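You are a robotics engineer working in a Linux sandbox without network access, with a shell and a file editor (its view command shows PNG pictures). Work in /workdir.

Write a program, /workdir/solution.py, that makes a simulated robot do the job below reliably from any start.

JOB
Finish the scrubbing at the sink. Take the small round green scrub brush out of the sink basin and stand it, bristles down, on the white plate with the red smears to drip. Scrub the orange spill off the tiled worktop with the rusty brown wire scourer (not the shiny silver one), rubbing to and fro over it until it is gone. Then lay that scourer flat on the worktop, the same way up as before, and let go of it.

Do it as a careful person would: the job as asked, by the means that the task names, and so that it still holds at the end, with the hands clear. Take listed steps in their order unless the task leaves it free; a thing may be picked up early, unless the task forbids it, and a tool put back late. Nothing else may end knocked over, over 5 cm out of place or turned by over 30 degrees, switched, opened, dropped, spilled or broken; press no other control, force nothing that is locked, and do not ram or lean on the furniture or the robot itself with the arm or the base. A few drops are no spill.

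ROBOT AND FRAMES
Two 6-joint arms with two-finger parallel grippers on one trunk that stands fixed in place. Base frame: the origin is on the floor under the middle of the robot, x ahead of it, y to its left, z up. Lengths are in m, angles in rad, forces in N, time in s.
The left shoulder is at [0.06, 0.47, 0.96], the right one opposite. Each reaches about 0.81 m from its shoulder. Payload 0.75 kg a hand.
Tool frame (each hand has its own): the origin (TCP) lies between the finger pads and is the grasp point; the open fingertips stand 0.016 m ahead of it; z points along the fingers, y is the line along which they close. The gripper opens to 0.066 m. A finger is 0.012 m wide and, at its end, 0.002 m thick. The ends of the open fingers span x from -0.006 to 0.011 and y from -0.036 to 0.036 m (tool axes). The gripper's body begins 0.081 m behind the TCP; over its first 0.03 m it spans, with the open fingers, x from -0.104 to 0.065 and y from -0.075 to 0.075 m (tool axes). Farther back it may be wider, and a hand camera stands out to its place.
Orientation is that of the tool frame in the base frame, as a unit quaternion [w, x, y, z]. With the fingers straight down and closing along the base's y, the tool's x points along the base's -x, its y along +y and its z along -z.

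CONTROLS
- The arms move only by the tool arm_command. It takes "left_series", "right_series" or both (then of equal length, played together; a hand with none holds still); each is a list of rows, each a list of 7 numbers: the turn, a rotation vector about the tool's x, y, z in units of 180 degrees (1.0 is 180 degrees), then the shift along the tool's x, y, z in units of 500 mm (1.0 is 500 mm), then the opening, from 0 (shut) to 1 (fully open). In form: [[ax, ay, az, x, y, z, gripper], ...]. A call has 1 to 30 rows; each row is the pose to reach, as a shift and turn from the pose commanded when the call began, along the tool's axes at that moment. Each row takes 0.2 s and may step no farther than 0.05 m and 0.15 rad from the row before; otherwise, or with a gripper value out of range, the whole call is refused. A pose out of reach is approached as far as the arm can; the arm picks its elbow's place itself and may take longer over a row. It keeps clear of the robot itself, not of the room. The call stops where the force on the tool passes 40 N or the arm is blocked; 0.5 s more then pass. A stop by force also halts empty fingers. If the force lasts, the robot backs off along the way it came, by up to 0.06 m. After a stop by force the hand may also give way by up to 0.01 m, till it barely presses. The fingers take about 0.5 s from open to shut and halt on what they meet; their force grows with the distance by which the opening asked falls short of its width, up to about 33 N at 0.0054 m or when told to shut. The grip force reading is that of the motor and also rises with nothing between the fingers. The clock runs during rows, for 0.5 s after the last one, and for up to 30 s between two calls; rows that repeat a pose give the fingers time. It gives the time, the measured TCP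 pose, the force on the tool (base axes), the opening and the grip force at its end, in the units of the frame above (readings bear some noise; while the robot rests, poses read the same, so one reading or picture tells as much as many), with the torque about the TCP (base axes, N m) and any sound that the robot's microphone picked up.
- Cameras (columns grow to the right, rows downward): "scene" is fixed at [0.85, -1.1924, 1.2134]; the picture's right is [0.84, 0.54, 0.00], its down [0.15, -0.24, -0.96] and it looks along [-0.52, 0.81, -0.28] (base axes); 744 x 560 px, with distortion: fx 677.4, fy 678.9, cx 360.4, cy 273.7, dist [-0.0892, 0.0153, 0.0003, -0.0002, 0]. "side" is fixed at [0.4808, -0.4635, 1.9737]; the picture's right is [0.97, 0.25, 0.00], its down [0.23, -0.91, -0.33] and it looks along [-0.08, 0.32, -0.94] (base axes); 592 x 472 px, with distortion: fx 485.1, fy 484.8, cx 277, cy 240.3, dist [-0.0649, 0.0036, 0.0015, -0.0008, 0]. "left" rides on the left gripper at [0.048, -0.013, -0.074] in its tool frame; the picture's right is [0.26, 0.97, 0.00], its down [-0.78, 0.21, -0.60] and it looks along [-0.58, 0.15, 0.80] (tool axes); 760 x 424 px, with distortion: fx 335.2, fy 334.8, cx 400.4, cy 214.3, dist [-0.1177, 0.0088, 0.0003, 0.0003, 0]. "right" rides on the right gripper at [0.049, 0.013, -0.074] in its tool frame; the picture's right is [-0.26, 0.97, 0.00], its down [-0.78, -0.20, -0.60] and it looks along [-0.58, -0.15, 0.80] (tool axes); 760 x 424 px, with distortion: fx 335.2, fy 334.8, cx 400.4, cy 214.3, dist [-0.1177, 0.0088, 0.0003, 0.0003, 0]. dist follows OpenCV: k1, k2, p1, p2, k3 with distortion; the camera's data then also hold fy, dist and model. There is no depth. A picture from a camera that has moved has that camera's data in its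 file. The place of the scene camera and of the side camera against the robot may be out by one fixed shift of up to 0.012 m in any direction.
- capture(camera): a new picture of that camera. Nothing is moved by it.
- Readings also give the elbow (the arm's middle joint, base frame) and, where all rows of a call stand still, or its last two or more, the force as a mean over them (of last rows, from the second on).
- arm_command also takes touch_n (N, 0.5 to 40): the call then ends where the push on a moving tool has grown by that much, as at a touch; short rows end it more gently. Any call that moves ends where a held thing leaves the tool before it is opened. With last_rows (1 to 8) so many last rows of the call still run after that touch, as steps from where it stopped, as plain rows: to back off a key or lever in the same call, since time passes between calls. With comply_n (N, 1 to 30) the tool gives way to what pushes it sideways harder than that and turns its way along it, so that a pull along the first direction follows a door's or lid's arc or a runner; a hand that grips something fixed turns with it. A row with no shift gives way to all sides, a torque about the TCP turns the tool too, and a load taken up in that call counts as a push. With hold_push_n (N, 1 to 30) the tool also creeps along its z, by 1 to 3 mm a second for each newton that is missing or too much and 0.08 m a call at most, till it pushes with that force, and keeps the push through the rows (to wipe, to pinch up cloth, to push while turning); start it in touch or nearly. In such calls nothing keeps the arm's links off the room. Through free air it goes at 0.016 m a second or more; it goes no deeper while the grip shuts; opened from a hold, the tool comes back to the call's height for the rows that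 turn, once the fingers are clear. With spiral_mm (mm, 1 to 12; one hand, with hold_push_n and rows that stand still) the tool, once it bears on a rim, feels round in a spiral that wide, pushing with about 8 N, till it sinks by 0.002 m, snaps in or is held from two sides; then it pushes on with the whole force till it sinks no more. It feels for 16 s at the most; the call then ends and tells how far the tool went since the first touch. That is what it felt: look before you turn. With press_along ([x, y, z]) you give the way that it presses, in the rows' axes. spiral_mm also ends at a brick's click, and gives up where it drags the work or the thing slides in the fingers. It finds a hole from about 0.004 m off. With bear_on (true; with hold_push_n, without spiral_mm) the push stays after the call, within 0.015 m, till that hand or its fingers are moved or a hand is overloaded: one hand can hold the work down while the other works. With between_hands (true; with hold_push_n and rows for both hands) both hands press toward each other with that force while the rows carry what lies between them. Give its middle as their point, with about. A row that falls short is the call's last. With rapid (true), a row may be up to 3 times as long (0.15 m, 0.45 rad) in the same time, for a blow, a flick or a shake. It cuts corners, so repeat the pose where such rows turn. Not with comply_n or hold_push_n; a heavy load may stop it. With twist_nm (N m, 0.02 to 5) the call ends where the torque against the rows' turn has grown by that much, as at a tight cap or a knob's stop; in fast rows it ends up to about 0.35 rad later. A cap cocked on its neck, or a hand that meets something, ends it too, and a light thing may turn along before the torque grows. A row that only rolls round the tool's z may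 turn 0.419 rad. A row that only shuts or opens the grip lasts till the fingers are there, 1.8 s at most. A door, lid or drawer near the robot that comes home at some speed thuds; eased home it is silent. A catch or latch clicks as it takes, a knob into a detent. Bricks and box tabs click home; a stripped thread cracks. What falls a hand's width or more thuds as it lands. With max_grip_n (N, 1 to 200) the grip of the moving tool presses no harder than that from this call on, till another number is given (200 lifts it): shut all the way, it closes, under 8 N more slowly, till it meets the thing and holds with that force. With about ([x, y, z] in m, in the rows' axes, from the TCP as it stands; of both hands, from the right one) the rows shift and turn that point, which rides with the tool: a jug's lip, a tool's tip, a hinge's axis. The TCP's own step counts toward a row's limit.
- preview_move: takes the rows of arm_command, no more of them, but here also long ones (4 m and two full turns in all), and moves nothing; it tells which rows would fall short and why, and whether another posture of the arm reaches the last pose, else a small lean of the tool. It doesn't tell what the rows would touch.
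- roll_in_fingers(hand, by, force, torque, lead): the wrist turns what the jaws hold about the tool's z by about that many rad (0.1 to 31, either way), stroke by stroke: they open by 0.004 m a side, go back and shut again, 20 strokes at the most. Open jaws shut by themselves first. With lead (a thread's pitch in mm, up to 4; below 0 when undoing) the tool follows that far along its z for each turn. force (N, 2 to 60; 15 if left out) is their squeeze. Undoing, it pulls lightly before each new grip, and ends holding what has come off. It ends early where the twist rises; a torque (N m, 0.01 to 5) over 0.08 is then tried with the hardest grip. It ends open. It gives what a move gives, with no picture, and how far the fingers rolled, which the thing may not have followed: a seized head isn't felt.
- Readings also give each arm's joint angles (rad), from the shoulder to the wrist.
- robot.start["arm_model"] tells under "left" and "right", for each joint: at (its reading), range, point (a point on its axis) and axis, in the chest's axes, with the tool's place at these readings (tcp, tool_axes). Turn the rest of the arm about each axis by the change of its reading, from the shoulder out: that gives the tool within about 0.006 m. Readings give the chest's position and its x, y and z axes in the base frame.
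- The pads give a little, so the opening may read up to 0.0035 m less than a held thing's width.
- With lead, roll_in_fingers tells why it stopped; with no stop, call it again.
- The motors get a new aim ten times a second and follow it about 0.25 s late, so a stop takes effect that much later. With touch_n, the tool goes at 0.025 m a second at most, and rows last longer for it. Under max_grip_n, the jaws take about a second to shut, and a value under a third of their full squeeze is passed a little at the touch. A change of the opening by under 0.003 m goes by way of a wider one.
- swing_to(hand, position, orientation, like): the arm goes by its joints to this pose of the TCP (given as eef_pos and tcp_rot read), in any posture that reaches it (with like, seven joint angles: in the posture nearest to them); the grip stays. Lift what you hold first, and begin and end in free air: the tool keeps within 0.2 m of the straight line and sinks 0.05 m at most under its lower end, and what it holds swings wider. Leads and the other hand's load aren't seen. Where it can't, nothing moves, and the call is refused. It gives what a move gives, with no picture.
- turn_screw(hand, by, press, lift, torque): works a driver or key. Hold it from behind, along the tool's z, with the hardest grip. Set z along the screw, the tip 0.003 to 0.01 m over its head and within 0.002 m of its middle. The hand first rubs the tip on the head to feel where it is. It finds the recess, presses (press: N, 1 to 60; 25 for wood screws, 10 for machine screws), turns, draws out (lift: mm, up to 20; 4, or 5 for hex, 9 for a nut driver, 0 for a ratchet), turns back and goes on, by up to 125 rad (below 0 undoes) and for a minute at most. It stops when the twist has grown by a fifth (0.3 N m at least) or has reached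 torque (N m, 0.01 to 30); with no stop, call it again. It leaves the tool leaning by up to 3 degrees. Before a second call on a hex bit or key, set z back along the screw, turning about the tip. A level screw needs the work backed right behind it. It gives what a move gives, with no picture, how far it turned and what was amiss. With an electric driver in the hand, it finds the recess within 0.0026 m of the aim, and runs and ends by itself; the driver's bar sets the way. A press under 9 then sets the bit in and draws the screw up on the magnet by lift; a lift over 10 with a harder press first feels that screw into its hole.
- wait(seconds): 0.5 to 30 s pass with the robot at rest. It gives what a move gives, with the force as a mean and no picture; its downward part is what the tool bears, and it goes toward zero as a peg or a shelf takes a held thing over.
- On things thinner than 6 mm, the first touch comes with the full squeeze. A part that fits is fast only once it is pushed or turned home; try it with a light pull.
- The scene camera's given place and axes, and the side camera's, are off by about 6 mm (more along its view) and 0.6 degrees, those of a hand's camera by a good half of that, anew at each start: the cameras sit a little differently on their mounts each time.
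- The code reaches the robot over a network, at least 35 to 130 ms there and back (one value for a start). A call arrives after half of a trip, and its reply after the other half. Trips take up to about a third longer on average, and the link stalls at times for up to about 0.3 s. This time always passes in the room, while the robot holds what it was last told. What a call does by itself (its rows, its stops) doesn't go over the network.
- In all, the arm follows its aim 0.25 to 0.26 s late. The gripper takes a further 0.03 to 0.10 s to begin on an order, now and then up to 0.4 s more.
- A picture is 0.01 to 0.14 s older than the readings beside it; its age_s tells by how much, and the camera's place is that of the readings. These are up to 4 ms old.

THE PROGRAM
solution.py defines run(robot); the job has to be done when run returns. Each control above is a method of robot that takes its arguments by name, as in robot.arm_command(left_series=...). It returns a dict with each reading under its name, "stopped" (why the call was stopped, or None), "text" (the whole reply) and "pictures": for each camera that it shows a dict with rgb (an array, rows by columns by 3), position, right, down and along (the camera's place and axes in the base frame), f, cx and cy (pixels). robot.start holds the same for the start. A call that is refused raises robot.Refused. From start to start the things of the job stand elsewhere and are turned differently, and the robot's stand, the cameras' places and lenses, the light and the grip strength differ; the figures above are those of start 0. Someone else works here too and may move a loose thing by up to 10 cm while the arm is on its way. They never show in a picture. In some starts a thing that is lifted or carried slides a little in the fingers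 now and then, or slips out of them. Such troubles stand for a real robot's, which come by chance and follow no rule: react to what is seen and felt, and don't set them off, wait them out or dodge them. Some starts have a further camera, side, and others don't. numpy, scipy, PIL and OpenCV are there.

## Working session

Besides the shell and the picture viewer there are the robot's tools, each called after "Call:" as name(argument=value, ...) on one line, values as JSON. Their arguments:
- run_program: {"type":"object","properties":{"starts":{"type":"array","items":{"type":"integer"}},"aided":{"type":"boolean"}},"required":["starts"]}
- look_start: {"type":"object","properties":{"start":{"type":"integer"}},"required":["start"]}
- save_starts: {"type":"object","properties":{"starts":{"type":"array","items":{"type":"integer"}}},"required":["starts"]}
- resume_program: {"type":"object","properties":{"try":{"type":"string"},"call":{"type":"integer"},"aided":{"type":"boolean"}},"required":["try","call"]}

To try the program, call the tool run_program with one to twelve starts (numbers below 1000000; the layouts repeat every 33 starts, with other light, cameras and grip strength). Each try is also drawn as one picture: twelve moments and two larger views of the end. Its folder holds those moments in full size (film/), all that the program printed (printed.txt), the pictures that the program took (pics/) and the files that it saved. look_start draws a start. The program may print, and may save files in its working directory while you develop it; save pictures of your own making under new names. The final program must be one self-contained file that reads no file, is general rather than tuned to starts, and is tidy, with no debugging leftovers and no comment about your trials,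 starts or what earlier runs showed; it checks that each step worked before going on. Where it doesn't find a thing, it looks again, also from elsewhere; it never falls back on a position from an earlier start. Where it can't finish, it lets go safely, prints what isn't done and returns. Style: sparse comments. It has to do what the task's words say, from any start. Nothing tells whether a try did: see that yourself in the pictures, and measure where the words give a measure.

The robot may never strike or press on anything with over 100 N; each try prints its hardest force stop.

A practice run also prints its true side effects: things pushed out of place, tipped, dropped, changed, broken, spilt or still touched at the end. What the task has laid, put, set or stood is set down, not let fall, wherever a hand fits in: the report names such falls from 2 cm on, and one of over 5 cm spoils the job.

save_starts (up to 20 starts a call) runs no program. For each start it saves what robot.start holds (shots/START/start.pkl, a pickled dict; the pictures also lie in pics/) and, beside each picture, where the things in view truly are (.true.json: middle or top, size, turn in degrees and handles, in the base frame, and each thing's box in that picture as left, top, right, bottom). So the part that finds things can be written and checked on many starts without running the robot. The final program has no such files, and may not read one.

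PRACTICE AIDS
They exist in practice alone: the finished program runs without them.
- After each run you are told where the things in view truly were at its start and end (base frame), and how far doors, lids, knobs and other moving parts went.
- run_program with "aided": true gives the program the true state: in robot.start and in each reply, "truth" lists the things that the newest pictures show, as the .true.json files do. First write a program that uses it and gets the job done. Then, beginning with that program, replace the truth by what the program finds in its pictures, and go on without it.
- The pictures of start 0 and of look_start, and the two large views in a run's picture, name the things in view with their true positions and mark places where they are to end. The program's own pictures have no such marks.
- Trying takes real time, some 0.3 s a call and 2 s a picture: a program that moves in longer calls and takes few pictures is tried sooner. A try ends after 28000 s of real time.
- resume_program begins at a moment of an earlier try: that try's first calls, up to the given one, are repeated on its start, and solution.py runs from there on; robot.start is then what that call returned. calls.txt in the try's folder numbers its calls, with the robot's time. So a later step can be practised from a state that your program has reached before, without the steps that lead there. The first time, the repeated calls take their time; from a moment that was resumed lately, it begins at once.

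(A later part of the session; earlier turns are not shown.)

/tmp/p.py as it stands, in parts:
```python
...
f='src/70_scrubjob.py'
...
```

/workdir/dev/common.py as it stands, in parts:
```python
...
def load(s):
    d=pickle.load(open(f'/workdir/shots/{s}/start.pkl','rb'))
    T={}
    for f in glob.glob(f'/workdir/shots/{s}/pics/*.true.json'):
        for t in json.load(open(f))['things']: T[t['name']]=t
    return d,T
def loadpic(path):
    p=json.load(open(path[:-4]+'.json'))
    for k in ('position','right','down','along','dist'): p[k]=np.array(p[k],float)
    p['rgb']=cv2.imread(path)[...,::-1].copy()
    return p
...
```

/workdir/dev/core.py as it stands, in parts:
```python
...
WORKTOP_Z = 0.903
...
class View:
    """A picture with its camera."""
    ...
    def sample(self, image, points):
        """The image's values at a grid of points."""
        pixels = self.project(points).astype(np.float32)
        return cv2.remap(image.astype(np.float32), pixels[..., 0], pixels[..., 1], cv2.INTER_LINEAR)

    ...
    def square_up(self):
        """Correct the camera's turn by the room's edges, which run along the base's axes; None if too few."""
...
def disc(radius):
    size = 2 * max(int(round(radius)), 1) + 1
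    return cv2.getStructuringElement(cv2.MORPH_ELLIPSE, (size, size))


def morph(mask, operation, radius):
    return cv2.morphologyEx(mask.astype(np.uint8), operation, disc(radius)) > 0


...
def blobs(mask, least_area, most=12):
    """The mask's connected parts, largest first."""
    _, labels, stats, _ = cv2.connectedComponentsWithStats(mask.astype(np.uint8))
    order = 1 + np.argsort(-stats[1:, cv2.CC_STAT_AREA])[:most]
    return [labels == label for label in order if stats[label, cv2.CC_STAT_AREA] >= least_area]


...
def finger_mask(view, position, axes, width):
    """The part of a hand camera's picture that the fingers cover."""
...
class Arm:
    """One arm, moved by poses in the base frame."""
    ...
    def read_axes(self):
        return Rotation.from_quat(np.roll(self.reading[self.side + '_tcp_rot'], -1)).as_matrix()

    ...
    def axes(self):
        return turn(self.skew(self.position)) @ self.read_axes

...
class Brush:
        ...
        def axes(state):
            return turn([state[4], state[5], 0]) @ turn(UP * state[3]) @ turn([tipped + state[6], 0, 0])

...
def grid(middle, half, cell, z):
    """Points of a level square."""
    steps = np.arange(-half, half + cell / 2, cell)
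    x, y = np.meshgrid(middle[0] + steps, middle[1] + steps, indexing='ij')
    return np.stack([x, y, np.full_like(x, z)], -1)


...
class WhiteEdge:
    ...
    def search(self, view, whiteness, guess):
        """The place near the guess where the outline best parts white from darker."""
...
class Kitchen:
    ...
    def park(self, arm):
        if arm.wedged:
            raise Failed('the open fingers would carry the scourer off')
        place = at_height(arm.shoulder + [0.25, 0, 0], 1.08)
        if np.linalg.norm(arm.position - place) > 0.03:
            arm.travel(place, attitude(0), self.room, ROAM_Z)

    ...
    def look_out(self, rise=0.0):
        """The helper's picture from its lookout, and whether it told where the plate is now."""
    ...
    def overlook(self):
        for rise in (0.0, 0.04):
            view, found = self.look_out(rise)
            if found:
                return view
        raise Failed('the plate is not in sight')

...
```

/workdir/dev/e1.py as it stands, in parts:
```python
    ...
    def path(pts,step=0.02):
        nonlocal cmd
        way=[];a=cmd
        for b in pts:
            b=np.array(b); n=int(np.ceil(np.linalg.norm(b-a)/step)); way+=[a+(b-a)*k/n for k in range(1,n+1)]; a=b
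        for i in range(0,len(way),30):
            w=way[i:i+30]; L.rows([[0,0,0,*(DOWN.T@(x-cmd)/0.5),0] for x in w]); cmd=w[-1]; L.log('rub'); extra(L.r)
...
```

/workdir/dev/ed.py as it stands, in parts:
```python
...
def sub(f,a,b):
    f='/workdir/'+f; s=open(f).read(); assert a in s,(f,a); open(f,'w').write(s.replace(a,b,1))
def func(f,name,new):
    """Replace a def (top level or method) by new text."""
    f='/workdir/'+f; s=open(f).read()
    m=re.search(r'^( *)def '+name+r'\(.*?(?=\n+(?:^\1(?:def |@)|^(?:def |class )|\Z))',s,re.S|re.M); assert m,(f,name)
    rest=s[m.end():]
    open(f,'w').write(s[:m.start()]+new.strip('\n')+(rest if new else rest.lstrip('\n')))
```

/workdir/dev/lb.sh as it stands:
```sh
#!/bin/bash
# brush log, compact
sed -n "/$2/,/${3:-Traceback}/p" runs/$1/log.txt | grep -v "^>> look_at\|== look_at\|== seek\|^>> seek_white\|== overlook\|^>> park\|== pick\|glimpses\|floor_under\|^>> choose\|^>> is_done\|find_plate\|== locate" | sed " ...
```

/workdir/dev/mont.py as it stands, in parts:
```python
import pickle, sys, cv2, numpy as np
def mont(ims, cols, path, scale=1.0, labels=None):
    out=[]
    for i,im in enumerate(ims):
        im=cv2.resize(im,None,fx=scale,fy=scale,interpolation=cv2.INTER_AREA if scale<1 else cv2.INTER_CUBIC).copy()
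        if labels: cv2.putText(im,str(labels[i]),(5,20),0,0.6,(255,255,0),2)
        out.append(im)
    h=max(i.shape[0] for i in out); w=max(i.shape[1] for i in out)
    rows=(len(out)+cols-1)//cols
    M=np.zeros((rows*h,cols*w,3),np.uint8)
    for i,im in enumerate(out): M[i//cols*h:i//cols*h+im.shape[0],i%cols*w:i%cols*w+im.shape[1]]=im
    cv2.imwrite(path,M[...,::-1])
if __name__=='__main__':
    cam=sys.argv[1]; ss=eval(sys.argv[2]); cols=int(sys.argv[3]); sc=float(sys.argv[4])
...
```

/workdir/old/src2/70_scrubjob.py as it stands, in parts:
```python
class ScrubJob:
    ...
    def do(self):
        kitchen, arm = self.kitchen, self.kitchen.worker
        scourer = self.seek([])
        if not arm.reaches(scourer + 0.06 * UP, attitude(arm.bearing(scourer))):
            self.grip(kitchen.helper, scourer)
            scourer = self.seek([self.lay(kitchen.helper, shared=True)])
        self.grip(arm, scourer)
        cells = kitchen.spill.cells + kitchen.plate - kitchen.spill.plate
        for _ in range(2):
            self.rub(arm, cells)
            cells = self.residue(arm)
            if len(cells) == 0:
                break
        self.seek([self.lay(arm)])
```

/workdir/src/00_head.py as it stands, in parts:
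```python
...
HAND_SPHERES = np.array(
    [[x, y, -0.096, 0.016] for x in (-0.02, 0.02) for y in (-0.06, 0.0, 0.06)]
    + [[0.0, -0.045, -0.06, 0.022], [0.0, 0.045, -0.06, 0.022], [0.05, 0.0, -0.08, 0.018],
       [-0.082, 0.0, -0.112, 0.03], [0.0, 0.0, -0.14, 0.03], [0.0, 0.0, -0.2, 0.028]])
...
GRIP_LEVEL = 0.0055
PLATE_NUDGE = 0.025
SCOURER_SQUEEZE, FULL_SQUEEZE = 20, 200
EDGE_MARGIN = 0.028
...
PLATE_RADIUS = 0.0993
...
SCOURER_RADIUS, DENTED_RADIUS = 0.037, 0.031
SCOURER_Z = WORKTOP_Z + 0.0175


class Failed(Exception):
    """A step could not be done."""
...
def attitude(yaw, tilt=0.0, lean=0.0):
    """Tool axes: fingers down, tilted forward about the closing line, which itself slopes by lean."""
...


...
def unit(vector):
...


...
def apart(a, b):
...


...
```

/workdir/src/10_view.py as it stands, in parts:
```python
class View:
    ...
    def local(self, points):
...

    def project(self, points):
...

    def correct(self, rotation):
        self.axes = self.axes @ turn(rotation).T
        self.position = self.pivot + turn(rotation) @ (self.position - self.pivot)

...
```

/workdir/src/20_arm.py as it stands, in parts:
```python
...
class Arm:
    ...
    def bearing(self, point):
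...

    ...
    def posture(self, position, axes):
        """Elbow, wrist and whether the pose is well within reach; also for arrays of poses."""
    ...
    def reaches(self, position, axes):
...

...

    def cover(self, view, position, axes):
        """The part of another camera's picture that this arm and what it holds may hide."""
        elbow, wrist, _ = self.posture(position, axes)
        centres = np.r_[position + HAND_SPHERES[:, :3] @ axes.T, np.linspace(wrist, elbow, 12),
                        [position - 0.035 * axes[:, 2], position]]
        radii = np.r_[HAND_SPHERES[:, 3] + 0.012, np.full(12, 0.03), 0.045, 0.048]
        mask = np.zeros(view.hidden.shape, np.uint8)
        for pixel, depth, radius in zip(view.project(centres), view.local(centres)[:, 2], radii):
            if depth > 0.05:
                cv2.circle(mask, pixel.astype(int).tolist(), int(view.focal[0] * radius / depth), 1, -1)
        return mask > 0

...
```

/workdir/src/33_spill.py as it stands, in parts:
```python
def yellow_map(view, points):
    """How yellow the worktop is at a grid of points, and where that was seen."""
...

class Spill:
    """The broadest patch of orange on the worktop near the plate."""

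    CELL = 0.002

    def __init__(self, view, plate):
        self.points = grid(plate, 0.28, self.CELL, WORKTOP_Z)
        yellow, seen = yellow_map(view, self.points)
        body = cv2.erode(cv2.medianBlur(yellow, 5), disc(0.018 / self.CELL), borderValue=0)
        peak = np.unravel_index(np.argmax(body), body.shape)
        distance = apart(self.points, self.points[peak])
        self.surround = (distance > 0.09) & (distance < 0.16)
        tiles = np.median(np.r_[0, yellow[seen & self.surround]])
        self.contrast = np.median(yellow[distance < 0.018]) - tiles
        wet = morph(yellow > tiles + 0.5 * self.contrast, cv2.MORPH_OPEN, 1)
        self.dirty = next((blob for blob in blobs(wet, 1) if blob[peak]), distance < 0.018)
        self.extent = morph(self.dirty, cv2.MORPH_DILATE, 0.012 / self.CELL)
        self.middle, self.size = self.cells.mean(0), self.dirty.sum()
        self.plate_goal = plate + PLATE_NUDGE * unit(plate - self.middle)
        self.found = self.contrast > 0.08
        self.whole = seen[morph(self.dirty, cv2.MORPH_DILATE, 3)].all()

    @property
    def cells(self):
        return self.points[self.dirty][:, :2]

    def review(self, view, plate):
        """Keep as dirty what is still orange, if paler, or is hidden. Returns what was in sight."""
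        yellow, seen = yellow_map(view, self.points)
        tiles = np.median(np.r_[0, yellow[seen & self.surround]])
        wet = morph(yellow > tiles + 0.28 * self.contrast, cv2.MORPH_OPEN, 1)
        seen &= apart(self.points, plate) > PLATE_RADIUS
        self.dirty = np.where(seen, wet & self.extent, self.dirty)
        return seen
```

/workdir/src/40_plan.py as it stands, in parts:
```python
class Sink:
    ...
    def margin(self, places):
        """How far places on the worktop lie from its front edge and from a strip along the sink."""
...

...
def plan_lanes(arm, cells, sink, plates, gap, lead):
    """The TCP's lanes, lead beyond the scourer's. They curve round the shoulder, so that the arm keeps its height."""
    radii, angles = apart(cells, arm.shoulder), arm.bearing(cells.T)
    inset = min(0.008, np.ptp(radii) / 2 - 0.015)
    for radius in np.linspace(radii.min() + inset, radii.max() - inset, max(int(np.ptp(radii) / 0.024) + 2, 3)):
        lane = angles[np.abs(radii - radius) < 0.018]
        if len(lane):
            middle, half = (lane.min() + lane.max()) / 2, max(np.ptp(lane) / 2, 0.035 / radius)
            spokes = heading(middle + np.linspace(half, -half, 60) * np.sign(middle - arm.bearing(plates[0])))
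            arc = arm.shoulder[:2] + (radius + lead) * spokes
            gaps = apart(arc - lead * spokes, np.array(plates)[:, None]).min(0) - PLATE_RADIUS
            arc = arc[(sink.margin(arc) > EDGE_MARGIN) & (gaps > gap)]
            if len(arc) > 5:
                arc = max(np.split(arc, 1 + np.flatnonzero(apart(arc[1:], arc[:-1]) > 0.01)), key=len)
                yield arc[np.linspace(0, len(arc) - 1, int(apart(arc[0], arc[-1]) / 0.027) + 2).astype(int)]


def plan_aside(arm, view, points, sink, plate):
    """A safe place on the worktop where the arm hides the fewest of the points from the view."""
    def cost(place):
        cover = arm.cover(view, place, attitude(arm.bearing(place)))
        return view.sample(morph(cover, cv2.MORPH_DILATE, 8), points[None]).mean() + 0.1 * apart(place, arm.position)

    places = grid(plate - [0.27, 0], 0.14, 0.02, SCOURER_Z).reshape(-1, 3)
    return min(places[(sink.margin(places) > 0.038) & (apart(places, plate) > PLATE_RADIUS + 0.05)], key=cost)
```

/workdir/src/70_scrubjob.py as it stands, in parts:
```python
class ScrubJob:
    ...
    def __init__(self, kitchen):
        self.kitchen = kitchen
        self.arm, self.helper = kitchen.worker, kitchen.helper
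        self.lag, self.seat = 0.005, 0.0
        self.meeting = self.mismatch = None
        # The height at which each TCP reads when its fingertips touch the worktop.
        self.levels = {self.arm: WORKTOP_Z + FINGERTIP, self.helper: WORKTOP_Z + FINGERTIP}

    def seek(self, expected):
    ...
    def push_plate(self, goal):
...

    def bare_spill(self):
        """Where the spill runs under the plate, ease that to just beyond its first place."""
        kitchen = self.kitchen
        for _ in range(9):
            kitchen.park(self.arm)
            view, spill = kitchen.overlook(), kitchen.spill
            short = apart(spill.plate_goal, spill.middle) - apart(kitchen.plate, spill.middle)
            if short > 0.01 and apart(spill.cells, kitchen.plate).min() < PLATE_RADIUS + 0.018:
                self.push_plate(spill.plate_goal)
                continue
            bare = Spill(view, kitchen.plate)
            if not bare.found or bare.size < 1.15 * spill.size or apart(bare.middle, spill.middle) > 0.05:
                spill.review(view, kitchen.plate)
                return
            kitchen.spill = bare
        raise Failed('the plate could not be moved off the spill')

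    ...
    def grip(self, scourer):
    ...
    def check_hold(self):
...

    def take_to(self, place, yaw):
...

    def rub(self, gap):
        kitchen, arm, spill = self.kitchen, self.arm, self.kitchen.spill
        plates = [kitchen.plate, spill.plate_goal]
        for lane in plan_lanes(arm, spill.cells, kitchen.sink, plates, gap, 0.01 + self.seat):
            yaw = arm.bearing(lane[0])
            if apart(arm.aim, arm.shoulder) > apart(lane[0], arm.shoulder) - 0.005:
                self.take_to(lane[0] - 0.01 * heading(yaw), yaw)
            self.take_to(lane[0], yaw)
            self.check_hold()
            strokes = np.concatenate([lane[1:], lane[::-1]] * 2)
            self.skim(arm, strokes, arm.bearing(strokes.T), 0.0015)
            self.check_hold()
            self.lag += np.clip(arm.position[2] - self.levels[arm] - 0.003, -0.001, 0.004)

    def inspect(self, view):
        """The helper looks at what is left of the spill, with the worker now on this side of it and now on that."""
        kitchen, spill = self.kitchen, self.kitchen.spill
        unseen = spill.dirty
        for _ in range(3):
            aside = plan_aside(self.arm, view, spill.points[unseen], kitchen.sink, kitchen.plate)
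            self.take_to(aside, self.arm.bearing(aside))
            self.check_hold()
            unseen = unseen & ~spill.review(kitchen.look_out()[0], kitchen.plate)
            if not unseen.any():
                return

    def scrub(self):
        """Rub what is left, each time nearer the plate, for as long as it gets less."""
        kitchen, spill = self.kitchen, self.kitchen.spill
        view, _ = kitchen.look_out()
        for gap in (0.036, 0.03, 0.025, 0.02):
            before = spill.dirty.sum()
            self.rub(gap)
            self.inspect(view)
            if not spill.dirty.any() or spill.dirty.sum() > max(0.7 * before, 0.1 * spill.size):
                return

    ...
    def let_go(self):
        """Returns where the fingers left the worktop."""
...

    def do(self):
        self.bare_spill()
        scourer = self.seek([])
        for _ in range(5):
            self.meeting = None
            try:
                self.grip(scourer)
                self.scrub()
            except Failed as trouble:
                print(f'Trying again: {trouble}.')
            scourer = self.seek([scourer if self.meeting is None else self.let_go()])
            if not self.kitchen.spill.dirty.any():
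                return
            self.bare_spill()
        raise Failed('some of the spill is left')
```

Call:
run_program(starts=[102,109,110,8], aided=true)

```text
start 102: the program ran to its end; ended at 345 s after 258 calls; force stops 0; side effects: old scourer is still touched; picture: runs/035_start102/film.png
truly, at the start (base frame, m): palm scrub brush middle [0.558, -0.39, 0.723], turned -127.0 degrees; side plate middle [0.55, -0.08, 0.913], turned -90.0 degrees; worn rusty scourer middle [0.45, 0.159, 0.92], turned -36.0 degrees; top drawer middle [0.552, 0.12, 0.767], slid to 0.0 (shut 0.0, open 0.64); cereal bowl middle [0.6, 0.3, 0.937], turned -90.0 degrees; dish brush middle [0.685, 0.075, 0.923], turned -86.0 degrees
truly, at the end (base frame, m): palm scrub brush middle [0.576, -0.058, 0.936], turned -157.0 degrees; side plate middle [0.578, -0.069, 0.913], turned -84.0 degrees; worn rusty scourer middle [0.343, 0.014, 0.922]; top drawer middle [0.552, 0.12, 0.767], slid to 0.0 (shut 0.0, open 0.64); dish brush middle [0.685, 0.075, 0.923], turned -86.0 degrees; cereal bowl middle [0.6, 0.3, 0.937], turned -90.0 degrees; steel scourer middle [0.78, -0.03, 0.92], turned -90.0 degrees
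truly, parts that move: top drawer slides from 0 (shut) to 640 (open) mm: 0 at the start, 0 to 0 on the way, 0 at the end; cream cleanser flip lid turns from 0 (shut) to 150 (open) degrees: -0 at the start, -0 to -0 on the way, -0 at the end; tap spout turns from 0 (shut) to 55 (open) degrees: 0 at the start, 0 to 0 on the way, 0 at the end; temperature knob turns from 0 (shut) to 80 (open) degrees: -0 at the start, -0 to -0 on the way, -0 at the end; left sink cupboard door turns from 0 (shut) to 88 (open) degrees: 0 at the start, 0 to 0 on the way, 0 at the end; spray bottle trigger turns from 0 (shut) to 20 (open) degrees: -0 at the start, -0 to -0 on the way, -0 at the end
    return _methods._ptp(a, axis=axis, out=out, **kwargs)
           ~~~~~~~~~~~~~^^^^^^^^^^^^^^^^^^^^^^^^^^^^^^^^^
    umr_maximum(a, axis, None, out, keepdims),
    ~~~~~~~~~~~^^^^^^^^^^^^^^^^^^^^^^^^^^^^^^
ValueError: zero-size array to reduction operation maximum which has no identity

real 921 s; failures: []

start 109: the program ran to its end; ended at 254 s after 179 calls; force stops 0; side effects: none; picture: runs/035_start109/film.png
truly, at the start (base frame, m): palm scrub brush middle [0.538, -0.183, 0.723], turned -173.0 degrees; side plate middle [0.55, 0.17, 0.913], turned -90.0 degrees; worn rusty scourer middle [0.447, 0.414, 0.92], turned 7.0 degrees
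truly, at the end (base frame, m): palm scrub brush middle [0.582, 0.174, 0.936], turned 143.0 degrees; side plate middle [0.579, 0.171, 0.913], turned -91.0 degrees; worn rusty scourer middle [0.335, 0.196, 0.92]; cereal bowl middle [0.6, 0.55, 0.937], turned -90.0 degrees; rubber sink stopper middle [0.37, 0.8, 0.917], turned -90.0 degrees; top drawer middle [0.552, 0.37, 0.767], slid to 0.0 (shut 0.0, open 0.64); dish brush middle [0.685, 0.325, 0.923], turned -86.0 degrees
truly, parts that move: top drawer slides from 0 (shut) to 640 (open) mm: 0 at the start, 0 to 0 on the way, 0 at the end; cream cleanser flip lid turns from 0 (shut) to 150 (open) degrees: -0 at the start, -0 to -0 on the way, -0 at the end; tap spout turns from 0 (shut) to 55 (open) degrees: 0 at the start, 0 to 0 on the way, 0 at the end; second drawer slides from 0 (shut) to 640 (open) mm: 0 at the start, 0 to 0 on the way, 0 at the end; spray bottle trigger turns from 0 (shut) to 20 (open) degrees: -0 at the start, -0 to -0 on the way, -0 at the end
real 598 s; failures: []

start 110: the program ran to its end; ended at 322 s after 225 calls; force stops 1, the hardest at 40 N; side effects: old scourer is still touched; picture: runs/035_start110/film.png
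truly, at the start (base frame, m): palm scrub brush middle [0.643, -0.409, 0.723], turned 136.0 degrees; side plate middle [0.55, -0.08, 0.913], turned -90.0 degrees; worn rusty scourer middle [0.355, 0.196, 0.92], turned -148.0 degrees; tiled worktop top [0.62, 0.57, 0.903], turned -90.0 degrees; cereal bowl middle [0.6, 0.3, 0.937], turned -90.0 degrees; top drawer middle [0.552, 0.12, 0.767], slid to 0.0 (shut 0.0, open 0.64); dish brush middle [0.685, 0.075, 0.923], turned -86.0 degrees
truly, at the end (base frame, m): palm scrub brush middle [0.581, -0.077, 0.936], turned -146.0 degrees; side plate middle [0.579, -0.076, 0.913], turned -89.0 degrees; worn rusty scourer middle [0.346, 0.011, 0.924]; tiled worktop top [0.62, 0.57, 0.903], turned -90.0 degrees; top drawer middle [0.552, 0.12, 0.767], slid to 0.0 (shut 0.0, open 0.64); cereal bowl middle [0.6, 0.3, 0.937], turned -90.0 degrees; dish brush middle [0.685, 0.075, 0.923], turned -86.0 degrees; steel scourer middle [0.78, -0.03, 0.92], turned -90.0 degrees; tumbler middle [0.76, 0.26, 0.949], turned -90.0 degrees
truly, parts that move: top drawer slides from 0 (shut) to 640 (open) mm: 0 at the start, 0 to 0 on the way, 0 at the end; cream cleanser flip lid turns from 0 (shut) to 150 (open) degrees: -0 at the start, -0 to -0 on the way, -0 at the end; tap spout turns from 0 (shut) to 55 (open) degrees: 0 at the start, 0 to 0 on the way, 0 at the end; temperature knob turns from 0 (shut) to 80 (open) degrees: -0 at the start, -0 to -0 on the way, -0 at the end; tap lever turns from 0 (shut) to 28 (open) degrees: 0 at the start, 0 to 0 on the way, 0 at the end; left sink cupboard door turns from 0 (shut) to 88 (open) degrees: 0 at the start, 0 to 0 on the way, 0 at the end; spray bottle trigger turns from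 0 (shut) to 20 (open) degrees: -0 at the start, -0 to -0 on the way, -0 at the end
    return _methods._ptp(a, axis=axis, out=out, **kwargs)
           ~~~~~~~~~~~~~^^^^^^^^^^^^^^^^^^^^^^^^^^^^^^^^^
    umr_maximum(a, axis, None, out, keepdims),
    ~~~~~~~~~~~^^^^^^^^^^^^^^^^^^^^^^^^^^^^^^
ValueError: zero-size array to reduction operation maximum which has no identity

real 792 s; failures: []

start 8: the program ran to its end; ended at 272 s after 189 calls; force stops 0; side effects: none; picture: runs/035_start8/film.png
truly, at the start (base frame, m): palm scrub brush middle [0.63, -0.262, 0.723], turned -42.0 degrees; side plate middle [0.55, 0.12, 0.913], turned -90.0 degrees; worn rusty scourer middle [0.325, 0.275, 0.92], turned 93.0 degrees; tiled worktop top [0.62, 0.77, 0.903], turned -90.0 degrees; dish brush middle [0.685, 0.275, 0.923], turned -86.0 degrees
truly, at the end (base frame, m): palm scrub brush middle [0.575, 0.115, 0.936], turned 115.0 degrees; side plate middle [0.575, 0.119, 0.913], turned -94.0 degrees; worn rusty scourer middle [0.329, 0.2, 0.921]; tiled worktop top [0.62, 0.77, 0.903], turned -90.0 degrees; cereal bowl middle [0.6, 0.5, 0.937], turned -90.0 degrees; rubber sink stopper middle [0.37, 0.75, 0.917], turned -90.0 degrees; top drawer middle [0.552, 0.32, 0.767], slid to 0.0 (shut 0.0, open 0.64)
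truly, parts that move: top drawer slides from 0 (shut) to 640 (open) mm: 0 at the start, 0 to 0 on the way, 0 at the end; cream cleanser flip lid turns from 0 (shut) to 150 (open) degrees: -0 at the start, -0 to -0 on the way, -0 at the end; tap spout turns from 0 (shut) to 55 (open) degrees: 0 at the start, 0 to 0 on the way, 0 at the end; temperature knob turns from 0 (shut) to 80 (open) degrees: -0 at the start, -0 to -0 on the way, -0 at the end; dispenser neck turns from 0 (shut) to 60 (open) degrees: 0 at the start, 0 to 0 on the way, 0 at the end; soap pump slides from 0 (shut) to 13 (open) mm: -0 at the start, -0 to -0 on the way, -0 at the end; second drawer slides from 0 (shut) to 640 (open) mm: 0 at the start, 0 to 0 on the way, 0 at the end; spray bottle trigger turns from 0 (shut) to 20 (open) degrees: -0 at the start, -0 to -0 on the way, -0 at the end
real 640 s; failures: []
```

```bash
cd /workdir; cat > dev/lo.sh <<'P'
#!/bin/bash
# outline of a log
for r in "$@"; do echo "== $r"; grep -h "== residue\|== spill\|== plan_aside\|^!! [a-z_]* \|^>> \(pick\|put\|push_plate\|grip\|rub\|lay\|set_stop\)\b\|force on\|blocked\|left the tool" /workdir/runs/$r/log.txt | sed 's/^>> \(rub\|push_plate\) /\1/; s/^>> \([a-z_]*\).*/\1/; s/ *== //; s/plan_aside/A/; s/, 0.9205//; s/residue /R/; s/ hidden /h/; s/\(\.[0-9][0-9][0-9]\)[0-9]/\1/g; s/\b0\././g; s/, / /g; s/^!! [a-z_]*/!!/; s/^\(#[0-9]* .\).*\(force on\|blocked\|left the tool\).*/\1 STOP(\2)/' | uniq | tr '\n' ';' | sed 's/;/; /g'; echo; done
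P
chmod +x dev/lo.sh; dev/lo.sh 035_start102 035_start110 035_start109 035_start8; dev/lo.sh 034_start1 | cut -c1-1500; cd dev; python3 - <<'P'
import glob
from common import *
fs=[sorted(glob.glob(f'/workdir/runs/{s}/pics/*{c}.png'))[i] for s,c,i in (('035_start102','left',-4),('035_start102','left',-6),('034_start1','right',-1),('034_start1','right',3))]
mont([cv2.imread(f)[...,::-1] for f in fs],2,'/workdir/dev/m1.jpg',0.9,[f.split('start')[1][:3]+':'+os.path.basename(f)[:-4] for f in fs])
P
```

```text
== 035_start102
spill [.412 -.114] contrast .40 1120 False; spill [.392 -.073] contrast .37 3071 True; pick; put; push_plate[.575 -.067]; spill [.394 -.072] contrast .35 3115 True; R3384h0 [.001 -.000]; grip; set_stop; rub0.036; A [.449 .081]; R1881h1881 [.015 .018]; A [.289 -.078]; R2h2 [.036 -.062]; A [.449 .042]; R2h2 [.036 -.062]; rub0.03; A [.449 .042]; R2h2 [.036 -.062]; A [.449 .042]; R2h2 [.036 -.062]; A [.449 .042]; R2h2 [.036 -.062]; rub0.025; A [.449 .042]; R2h2 [.036 -.062]; A [.449 .042]; R2h2 [.036 -.062]; A [.449 .042]; R2h2 [.036 -.062]; rub0.02; A [.449 .042]; R2h2 [.036 -.062]; A [.449 .042]; R2h2 [.036 -.062]; A [.449 .042]; R2h2 [.036 -.062]; lay; spill [.341 .038] contrast .14 1394 True; R0h0 ; grip; set_stop; rub0.036; 
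== 035_start110
spill [.412 -.115] contrast .38 1310 False; spill [.394 -.084] contrast .38 3035 True; pick; #31 r STOP(force on); put; push_plate[.577 -.078]; spill [.398 -.083] contrast .38 3064 True; R3340h0 [.004 -.000]; grip; set_stop; rub0.036; A [.292 -.074]; R461h461 [-.028 -.029]; A [.432 .066]; R456h456 [-.028 -.029]; A [.432 .066]; R449h449 [-.028 -.028]; rub0.03; A [.452 .046]; R441h441 [-.028 -.029]; A [.452 .046]; R441h441 [-.028 -.029]; A [.452 .046]; R436h436 [-.027 -.029]; lay; spill [.622 .063] contrast .18 2301 False; R0h0 ; grip; set_stop; rub0.036; 
== 035_start109
spill [.403 .152] contrast .37 2311 False; spill [.392 .163] contrast .35 3112 True; pick; put; pick; put; push_plate[.576 .173]; spill [.394 .163] contrast .34 3181 True; R3503h0 [.002 .000]; grip; set_stop; rub0.036; A [.287 .231]; R0h0 ; lay; 
== 035_start8
spill [.397 .110] contrast .39 2939 False; spill [.387 .107] contrast .36 3136 True; pick; put; pick; put; push_plate[.574 .118]; spill [.386 .106] contrast .36 3165 True; R3480h0 [-.000 -.000]; grip; set_stop; rub0.036; A [.297 .188]; R28h0 [.059 -.030]; rub0.03; A [.376 .108]; R0h0 ; lay; 
== 034_start1
spill [.363 .082] contrast .36 1491 False; spill [.349 .100] contrast .34 2653 True; pick; put; pick; put; push_plate[.478 .112]; spill [.363 .098] contrast .31 3799 True; push_plate[.504 .106]; spill [.371 .104] contrast .29 4600 True; push_plate[.528 .103]; spill [.375 .101] contrast .29 4861 True; R5045h28 [-.000 -.000]; grip; set_stop; rub0.036; A [.297 .238]; R791h47 [.037 -.022]; A [.294 .236]; R820h16 [.033 -.018]; A [.296 .238]; R767h38 [.040 -.022]; rub0.03; A [.396 .239]; R358h30 [.048 -.005]; A [.396 .237]; R361h46 [.048 -.006]; A [.395 .236]; R396h84 [.048 -.006]; rub0.025; A [.314 .135]; R303h58 [.047 -.001]; A [.395 .172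]; R602h168 [.002 .029]; A [.395 .173]; R516h133 [.000 .036]; lay; spill [.362 .347] contrast .18 785 True; R724h41 [.015 .047]; grip; set_stop; rub0.036; A [.296 .236]; R286h80 [.022 .014]; A [.293 .234]; R211h38 [.027 .008]; A [.296 .237]; R239h87 [.030 .004]; rub0.03; A [.393 .192]; R307h50 [.010 .026]; A [.395 .194]; R336h38 [.002 .033]; A [.396 .192]; R345h31 [-.0 .035]; rub0.025; A [.396 .234]; R90h45 [.047 -.018]; A [.396 .236]; R68h22 [.058 -.011]; A [.397 .236]; R69h27 [.052 -.019]; rub0.02; A [.336 .136]; R78h23 [.048 -.012]; A [.337 .132]; R58h15 [.059 .002]; A [.338 .133]; R77h23 [.048 -.007]; lay; spill [.364 .349] contrast .17 822 True; R520h0 [-.013 .044]; grip; set_stop; rub0.036; A [.299 .218]; R111h24 [.018 .014]; A [.295 .211]; R110h28 [.016 .013]; A [.295 .212]; R81h23 [.043 .018]; rub0.03; A [.376 .175]; R169h9 [-.010 .034]; 
```

View /workdir/dev/m1.jpg

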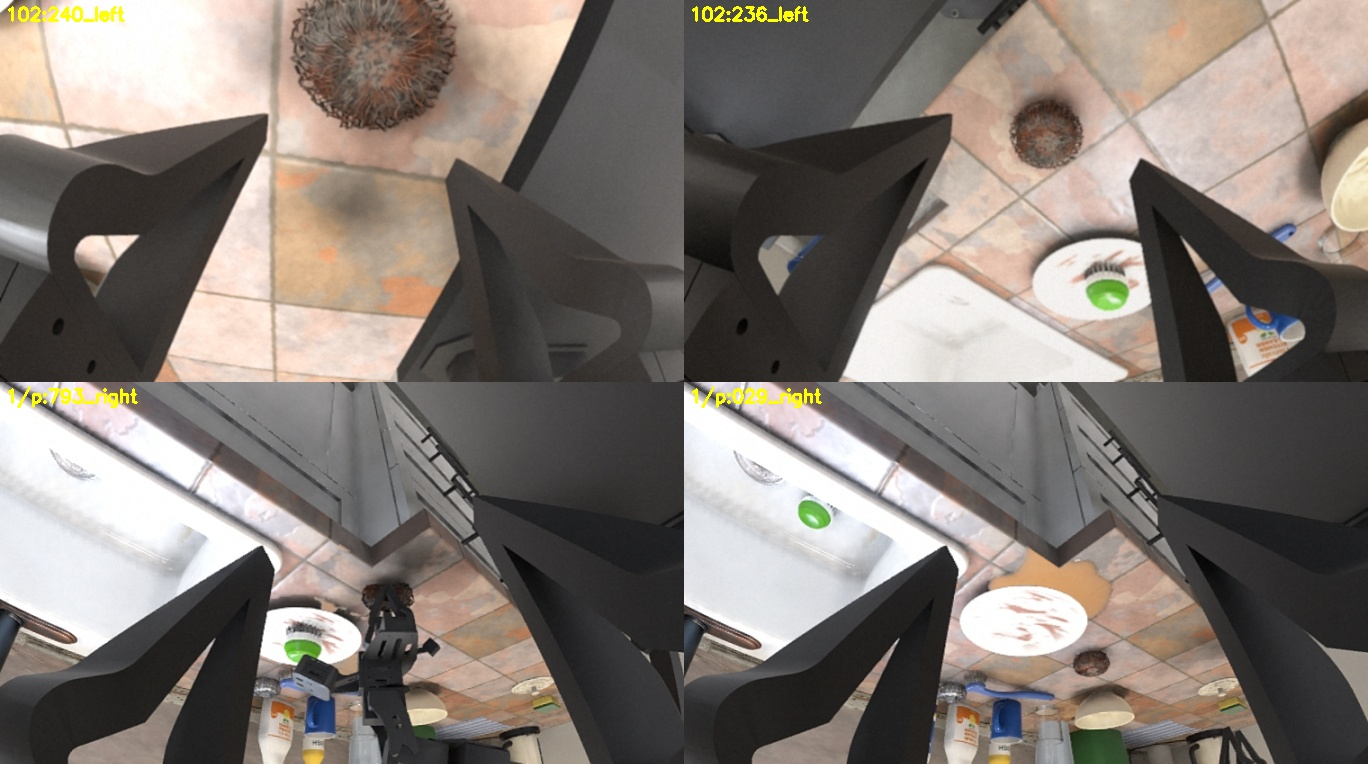

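```bash
cd /workdir; for r in runs/029* runs/032*; do echo -n "${r:5}: "; grep -h "== spill" $r/log.txt | grep True | awk '{printf "%s ", $(NF-1)}'; echo; done | tr '\n' ';'; echo; cd dev; cat > om.py <<'P'
"""ortho maps of helper pictures: om.py cx cy cols files..."""
from common import *
from core import *
class R: pass
r=R(); r.start=load(0)[0]; arms={s:Arm(r,s) for s in ('left','right')}
def hview(f):
    helper=arms['left' if 'left' in os.path.basename(f) else 'right']
    v=View(loadpic(f)); p0=r.start['pictures'][helper.side]; A0=np.array([p0['right'],p0['down'],p0['along']]); axes=v.axes.T@A0@helper.read_axes
    pos=v.position-axes@helper.read_axes.T@(np.array(p0['position'])-helper.position)
    v.hidden|=finger_mask(v,pos,axes,0.066); v.pivot=pos; v.slack=.04; v.rot=v.square_up(); return v
if __name__=='__main__':
    c=[float(sys.argv[1]),float(sys.argv[2])]; fs=[f for n in sys.argv[4:] for f in sorted(glob.glob(f'/workdir/runs/{n}*.png'))]
    ims=[]
    for f in fs:
        v=hview(f); ims.append(np.ascontiguousarray(np.clip(v.sample(v.rgb,grid(c,0.13,0.00075,WORKTOP_Z)),0,255).astype(np.uint8)))
    mont(ims,int(sys.argv[3]),'/workdir/dev/m1.jpg',1.0,[f.split('start')[1].split('/')[0]+':'+os.path.basename(f)[:-4] for f in fs])
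P
ls ../runs/034_start1/pics | grep right.png | head -32 | cut -c1-3 | tr '\n' ' '; echo;  ls ../runs/029_start1/pics | grep right.png | cut -c1-3| tr '\n' ' '
```

```text
029_start1: 3304 3142 ;029_start15: 3099 ;029_start32: 3005 ;029_start4: 3116 3128 ;032_start101: 2938 2997 ;032_start102: 3087 3106 ;032_start104: 3092 3151 ;032_start105: 2991 3053 ;032_start106: 2937 3015 ;032_start107: 3118 3102 ;032_start109: 3089 3090 ;032_start110: 2985 2999 ;
014 019 027 029 032 035 039 043 086 103 114 116 131 133 148 165 205 225 228 232 248 251 254 267 271 274 296 317 338 355 358 361 
000 005 013 015 018 021 025 029 067 073 086 099 114 133 143 177 184 202 
```

```bash
cd /workdir/dev; python3 om.py 0.4 0.12 4 029_start1/pics/015 034_start1/pics/{029,114,131,148,225,251,274}; head -40 ../runs/034_start1/log.txt | grep -v "^>>" | cut -c1-110
```

```text
#1 l n9 t18.5 [0.3131, 0.4703, 1.0858] <y-0 t1 l-0> lag [3.1, 0.3, 5.8] F [7.0, -0.5, -1.2] w 0.0659 0.0  
#2 pic scene ('palm scrub', [0.659, -0.24, 0.723], 67.0, 0) ('worn rusty', [0.476, 0.303, 0.92], 50.0, 0)
   == locate ([0.3893, -0.0018], 1)
#3 r n5 t20.5 [0.3111, -0.0752, 1.1017] <y55 t6 l0> lag [-1.6, -3.1, 2.5] F [-12.1, -17.1, -12.1] w 0.0659 0.1
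#4 pic right ('palm scrub', [0.659, -0.24, 0.723], 67.0, 0) ('worn rusty', [0.476, 0.303, 0.92], 50.0, 0)
   == look_at View
   == locate ([0.3923, -0.028], 0.5484)
   == seek_white ([0.3923, -0.028], View)
   == locate ([0.4653, 0.1195], 0.4333)
   == spill [0.3639, 0.0828] contrast 0.36 1491 False
#5 r n14 t24.4 [0.3094, -0.469, 1.0829] <y0 t1 l1> lag [-0.6, 1.0, 2.9] F [10.3, 0.6, 5.1] w 0.0659 0.1  
#6 l n12 t27.5 [0.4139, 0.1482, 1.059] <y-40 t0 l-0> lag [1.2, 3.2, 4.0] F [-16.6, 14.1, -11.9] w 0.0659 0.1  
#7 pic left ('palm scrub', [0.659, -0.24, 0.723], 67.0, 0) ('worn rusty', [0.476, 0.303, 0.92], 50.0, 0)
   == look_at View
   == locate ([0.453, 0.1089], 0.5667)
   == seek_white ([0.453, 0.1089], View)
   == find_plate View
#8 l n12 t30.8 [0.314, 0.4689, 1.0867] <y-0 t1 l-1> lag [4.0, -1.1, 6.7] F [12.3, -0.2, 6.3] w 0.0659 0.1  
#9 r n13 t34.2 [0.1949, -0.1243, 1.1262] <y59 t12 l0> lag [-0.0, -3.7, 0.6] F [-4.5, -11.6, -9.8] w 0.0659 0.0
#10 pic right ('palm scrub', [0.659, -0.24, 0.723], 67.0, 0) ('worn rusty', [0.476, 0.303, 0.92], 50.0, 0)
   == locate ([0.4633, 0.1083], 0.4667)
   == overlook View
#11 r n1 t35.3 [0.194, -0.123, 1.1273] <y59 t12 l0> lag [-0.9, -2.4, 1.7] F [-3.4, -12.1, -10.4] w 0.0659 0.1 
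#12 pic right ('palm scrub', [0.659, -0.24, 0.723], 67.0, 0) ('worn rusty', [0.476, 0.303, 0.92], 50.0, 0)
   == locate ([0.4537, 0.1103], 0.6333)
   == overlook View
   == spill [0.3496, 0.1007] contrast 0.34 2653 True
```

View /workdir/dev/m1.jpg

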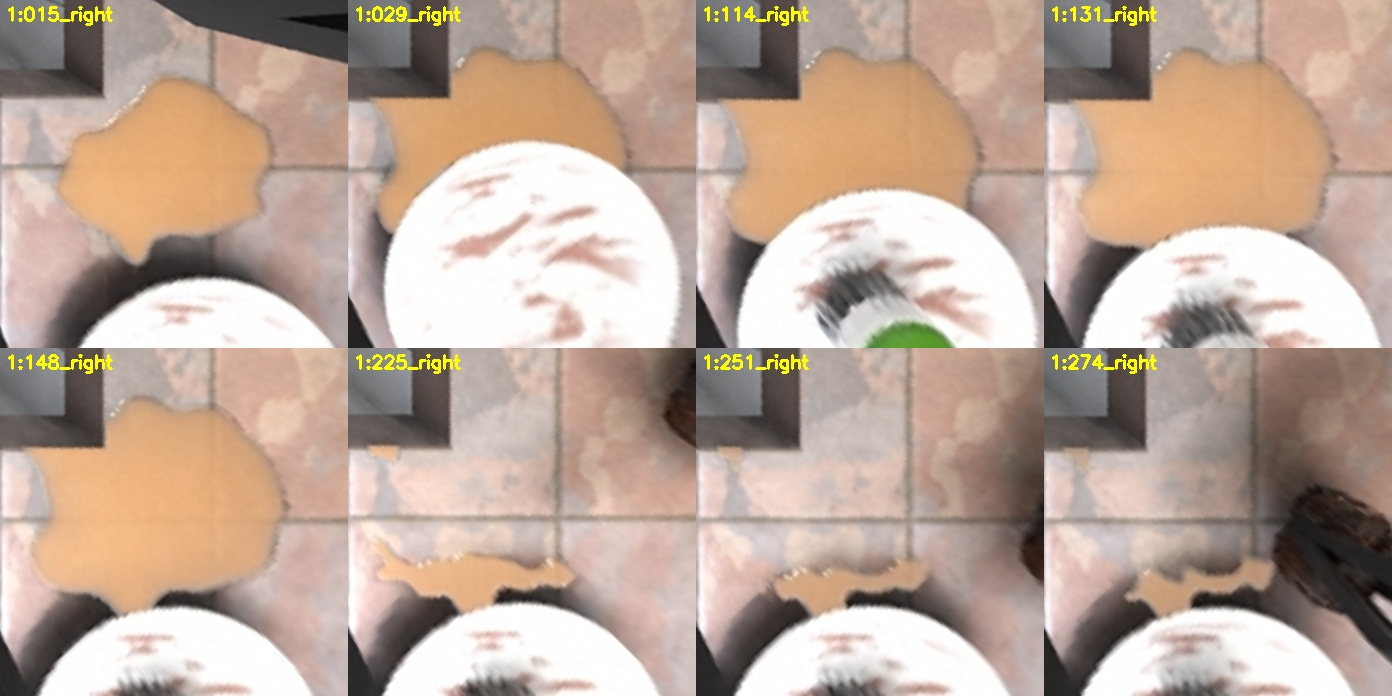

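```bash
cd /workdir/dev; cat > p.py <<'P'
from ed import *
f='src/70_scrubjob.py'
s=open('/workdir/src/33_spill.py').read()
s=s[:s.index("class Spill")]+'''class Spill:
    """The broadest patch of orange on the worktop near the plate."""

    CELL = 0.002

    def __init__(self, view, plate):
        self.first_plate = plate
        self.points = grid(plate, 0.3, self.CELL, WORKTOP_Z)
        yellow, seen = yellow_map(view, self.points)
        body = cv2.erode(cv2.medianBlur(yellow, 5), disc(0.018 / self.CELL), borderValue=0)
        peak = np.unravel_index(np.argmax(body), body.shape)
        distance = apart(self.points, self.points[peak])
        self.surround = (distance > 0.09) & (distance < 0.16)
        yellow -= np.median(np.r_[0, yellow[seen & self.surround]])
        self.contrast = np.median(yellow[distance < 0.018])
        wet = morph(yellow > 0.5 * self.contrast, cv2.MORPH_OPEN, 1)
        self.dirty = self.ever_dirty = next((blob for blob in blobs(wet, 1) if blob[peak]), distance < 0.018)
        self.middle = self.cells.mean(0)
        self.found = self.contrast > 0.08
        self.whole = seen[self.near(self.dirty, 0.006)].all()

    @property
    def cells(self):
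        return self.points[self.dirty][:, :2]

    def near(self, mask, distance):
        return morph(mask, cv2.MORPH_DILATE, distance / self.CELL)

    def gap(self, plate):
        return apart(self.cells, plate).min(initial=1) - PLATE_RADIUS

    def review(self, view, plate):
        """Update what is in sight, which is returned; the spill may have been thinned or pushed aside."""
        yellow, seen = yellow_map(view, self.points)
        yellow -= np.median(np.r_[0, yellow[seen & self.surround]])
        pale, strong = (morph(yellow > share * self.contrast, cv2.MORPH_OPEN, 1) for share in (0.33, 0.6))
        seen &= apart(self.points, plate) > PLATE_RADIUS
        wet = (pale & self.near(self.dirty, 0.01)) | (strong & self.near(self.ever_dirty, 0.025))
        self.dirty = np.where(seen, wet, self.dirty)
        self.ever_dirty = self.ever_dirty | self.dirty
        return seen
'''
open('/workdir/src/33_spill.py','w').write(s)
sub('src/10_view.py', "    def correct(self", '''    def behind(self, centres, radii):
        """The part of the picture that these spheres hide."""
        mask = np.zeros(self.hidden.shape, np.uint8)
        for pixel, depth, radius in zip(self.project(centres), self.local(centres)[:, 2], radii):
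            if depth > 0.05:
                cv2.circle(mask, pixel.astype(int).tolist(), int(self.focal[0] * radius / depth), 1, -1)
        return mask > 0

    def correct(self''')
func('src/20_arm.py', 'cover', '''    def cover(self, view, position, axes):
        """The part of another camera's picture that this arm and what it holds may hide."""
        elbow, wrist, _ = self.posture(position, axes)
        centres = np.r_[position + HAND_SPHERES[:, :3] @ axes.T, np.linspace(wrist, elbow, 12),
                        [position - 0.035 * axes[:, 2], position + 0.01 * axes[:, 0]]]
        return view.behind(centres, np.r_[HAND_SPHERES[:, 3] + 0.012, np.full(12, 0.03), 0.045, 0.05])
''')
func('src/40_plan.py', 'plan_aside', '''def plan_aside(arm, view, points, sink, plate):
    """A safe place on the worktop where the arm hides the fewest of the points from the other hand's view."""
    def cost(place):
        cover = arm.cover(view, place, attitude(arm.bearing(place)))
        return view.sample(morph(cover, cv2.MORPH_DILATE, 6), points[None]).mean() + 0.1 * apart(place, arm.position)

    places = grid(plate - [0.25, 0], 0.15, 0.015, SCOURER_Z).reshape(-1, 3)
    return min(places[(sink.margin(places) > 0.038) & (apart(places, plate) > PLATE_RADIUS + 0.045)
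                      & (apart(places, view.pivot) > 0.16) & arm.reaches(places, attitude(arm.bearing(places.T)))],
               key=cost, default=arm.position)
''')
sub('src/00_head.py', "PLATE_NUDGE = 0.025\n", "PLATE_GAP = 0.018\n")
sub(f, "        self.meeting = self.mismatch = None\n", "        self.meeting = self.mismatch = None\n        self.plate_goal = kitchen.spill.first_plate\n")
func(f, 'bare_spill', '''    def review(self, scourer):
        """Look at the spill with the worker out of the way."""
        kitchen = self.kitchen
        kitchen.park(self.arm)
        view = kitchen.overlook()
        if scourer is not None:
            view.hidden |= view.behind([scourer], [SCOURER_RADIUS + 0.015])
        kitchen.spill.review(view, kitchen.plate)

    def bare_spill(self, scourer):
        """Where the spill runs under the plate, ease that off it, no farther than needed from its first place."""
        kitchen, spill = self.kitchen, self.kitchen.spill
        places = spill.first_plate + np.arange(0, 0.14, 0.002)[:, None] * unit(spill.first_plate - spill.middle)
        for _ in range(10):
            if spill.gap(kitchen.plate) > PLATE_GAP / 2:
                return
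            self.plate_goal = next((place for place in places if spill.gap(place) > PLATE_GAP), places[-1])
            self.push_plate(self.plate_goal)
            self.review(scourer)
        raise Failed('the plate could not be moved off the spill')
''')
sub(f, "spill.plate_goal]", "self.plate_goal]")
func(f, 'inspect', '''    def inspect(self, view):
        """How much of the spill the helper still sees, with the worker now on this side of it and now on that."""
        kitchen, spill = self.kitchen, self.kitchen.spill
        unseen = spill.dirty
        for _ in range(2):
            if unseen.any():
                aside = plan_aside(self.arm, view, spill.points[unseen], kitchen.sink, kitchen.plate)
                self.take_to(aside, self.arm.bearing(aside))
                self.check_hold()
                unseen = unseen & ~spill.review(kitchen.look_out()[0], kitchen.plate)
        return (spill.dirty & ~unseen).sum()
''')
func(f, 'scrub', '''    def scrub(self):
        """Rub what is left, each time nearer the plate, unless this grip does little."""
        spill, (view, _) = self.kitchen.spill, self.kitchen.look_out()
        for gap in (0.034, 0.029, 0.024, 0.024):
            before = spill.dirty.sum()
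            self.rub(gap)
            if not 0 < self.inspect(view) < max(0.7 * before, 0.1 * spill.ever_dirty.sum()):
                return
''')
func(f, 'do', '''    def do(self):
        self.review(None)
        self.bare_spill(None)
        scourer = self.seek([])
        for _ in range(5):
            self.meeting = None
            try:
                self.grip(scourer)
                self.scrub()
            except Failed as trouble:
                print(f'Trying again: {trouble}.')
            scourer = self.seek([scourer if self.meeting is None else self.let_go()])
            self.review(scourer)
            if not self.kitchen.spill.dirty.any():
                return
            self.bare_spill(scourer)
        raise Failed('some of the spill is left')
''')
sub('src/40_plan.py', '''    radii, angles = apart(cells, arm.shoulder), arm.bearing(cells.T)
''', '''    if len(cells) == 0:
        return
    radii, angles = apart(cells, arm.shoulder), arm.bearing(cells.T)
''')
P
python3 p.py; cd ..; dev/build.sh dev/dbg.py; python3 dev/flake.py; cd dev; cat > res.py <<'P'
from om import *
import re
for run in sorted(glob.glob('../runs/03[25]_start*')):
    log=open(run+'/log.txt').read()
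    side='left' if re.search(r'>> seek_white right WhiteEdge \[\[',log) else 'right'
    plate=np.array(eval(re.search(r'plate\n(?:.*\n)*?   == seek_white \((\[.*?\])',log).group(1)))
    fs=sorted(glob.glob(run+f'/pics/*_{side}.png')); sp=None; out=[]
    for f in fs:
        p=json.load(open(f[:-4]+'.json'))
        if int(os.path.basename(f)[:3])<9: continue
        if sp is None:
            v=hview(f); sp=Spill(v,plate); P0=np.array(p['position']); A0=np.array(p['along']); continue
        if np.linalg.norm(P0-p['position'])>0.06 or A0@p['along']<0.98: continue
        v=hview(f); y,seen=yellow_map(v,sp.points); y-=np.median(y[seen&sp.surround])
        bright=v.sample(v.rgb.max(-1),sp.points); ok=~morph(bright<70,cv2.MORPH_DILATE,5)
        o=cv2.morphologyEx(y.astype(np.float32),cv2.MORPH_OPEN,disc(1))/sp.contrast
        if (o[sp.dirty]>0.5).mean()>0.5: continue
        out.append('%s:%.2f/%.2f'%(os.path.basename(f)[:3],o[sp.near(sp.dirty,0.01)&ok].max(initial=0),o[sp.near(sp.dirty,0.03)&ok].max(initial=0)))
    print(run[8:],'%.2f'%sp.contrast,*out[:9])
P
python3 res.py
```

```text
undefined {}
unused []
long [411, 1231]
032_start101 0.38 157:0.56/0.56 167:0.16/0.16
032_start102 0.37 165:0.53/0.53 175:0.14/0.14 177:0.13/0.14
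032_start104 0.37 173:0.29/0.29 181:0.21/0.25
032_start105 0.36 153:0.46/0.46 163:0.14/0.15
032_start106 0.37 154:0.16/0.17
032_start107 0.35 187:0.26/0.26
032_start109 0.36 166:0.70/0.70 187:0.68/0.68 209:0.66/0.66 230:0.64/0.64 319:0.25/0.27
032_start110 0.38
035_start102 0.37 134:0.95/0.95 156:0.25/0.25 160:0.29/0.29 163:0.26/0.26 174:0.12/0.17 178:0.14/0.20 181:0.16/0.21 192:0.14/0.19 195:0.13/0.18
035_start109 0.35 184:0.25/0.25
035_start110 0.38 131:0.32/0.32 153:0.17/0.19 156:0.19/0.31 160:0.20/0.31 174:0.16/0.25 177:0.16/0.25 180:0.16/0.26 202:0.24/0.28 259:0.12/0.21
035_start8 0.36 184:0.30/0.30 194:0.21/0.28
```

```bash
cd /workdir/dev; cat > p.py <<'P'
from ed import *
sub('src/33_spill.py', "(0.33, 0.6)", "(0.3, 0.48)")
sub('src/33_spill.py', "    def near(self", "    @property\n    def gone(self):\n        return self.dirty.sum() * self.CELL ** 2 < SPECK\n\n    def near(self")
sub('src/70_scrubjob.py', "if not self.kitchen.spill.dirty.any():", "if self.kitchen.spill.gone:")
sub('src/00_head.py', "SCOURER_Z = WORKTOP_Z + 0.0175\n", "SCOURER_Z = WORKTOP_Z + 0.0175\nSPECK = 0.006 ** 2\n")
sub('src/40_plan.py', '''    if len(cells) == 0:
        return
''', '')
sub('src/70_scrubjob.py', "            before = spill.dirty.sum()\n", "            if (before := spill.dirty.sum()) == 0:\n                return\n")
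P
python3 p.py; cd ..; dev/build.sh dev/dbg.py; python3 dev/flake.py;  dev/lb.sh 035_start110 '>> pick' '>> put' | head -24; grep -B1 -A1 "force on" runs/035_start110/log.txt | cut -c1-200
```

```text
undefined {}
unused []
long [412, 1234]

>> pick right [.552 -.079 .908] plan (.6439 <y-35 t20 l0> <y40 t20 l0>)
r n16 [.6016 -.3888 .8005] <y-35 t19 l0> Fz 4.6 w .0661 .1 | right B[.643 -.409 .723] 136.0 0) fb {[.6422 -.4062 .7237] m.1482 s1} | right B[.643 -.409 .723] 136.0 0) fb {[.6422 -.4071 .7232] m.1652 s1} | right B[.643 -.
r n1 [.6469 -.4102 .7238] <y-35 t20 l0> Fz 1.7 w .056 28.8 {'then': .0 'max_grip_n': 200} 
>> carry right [.552 -.079 .908] <y40 t20 l0>
r n37 [.5536 -.0787 .9858] <y40 t20 l0> Fz -8.9 w .0557 29.1 
r n2 [.5548 -.0772 .9541] <y40 t19 l0> Fz -7.7 w .0557 28.4 stopped in row 2 (right hand): the force on the tool passed its limit 
>> centre_over_plate right <y40 t20 l0>
>> overlook
l n13 [.3645 .1473 1.1023] <y-81 t12 l-0> Fz -9.8 w .0661 .0 | left B[.552 -.082 .945] -147.0 1) 
>> put right

#30 r n37 t45.8 [0.5536, -0.0787, 0.9858] <y40 t20 l0> lag [-0.6, -1.5, 0.8] F [-26.5, -20.9, -8.9] w 0.0557 29.1  
#31 r n2 t47.2 [0.5548, -0.0772, 0.9541] <y40 t19 l0> lag [0.0, -1.6, -10.1] F [-18.4, -13.5, -7.7] w 0.0557 28.4  stopped in row 2 (right hand): the force on the tool passed its limit 
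>> centre_over_plate right <y40 t20 l0>
```

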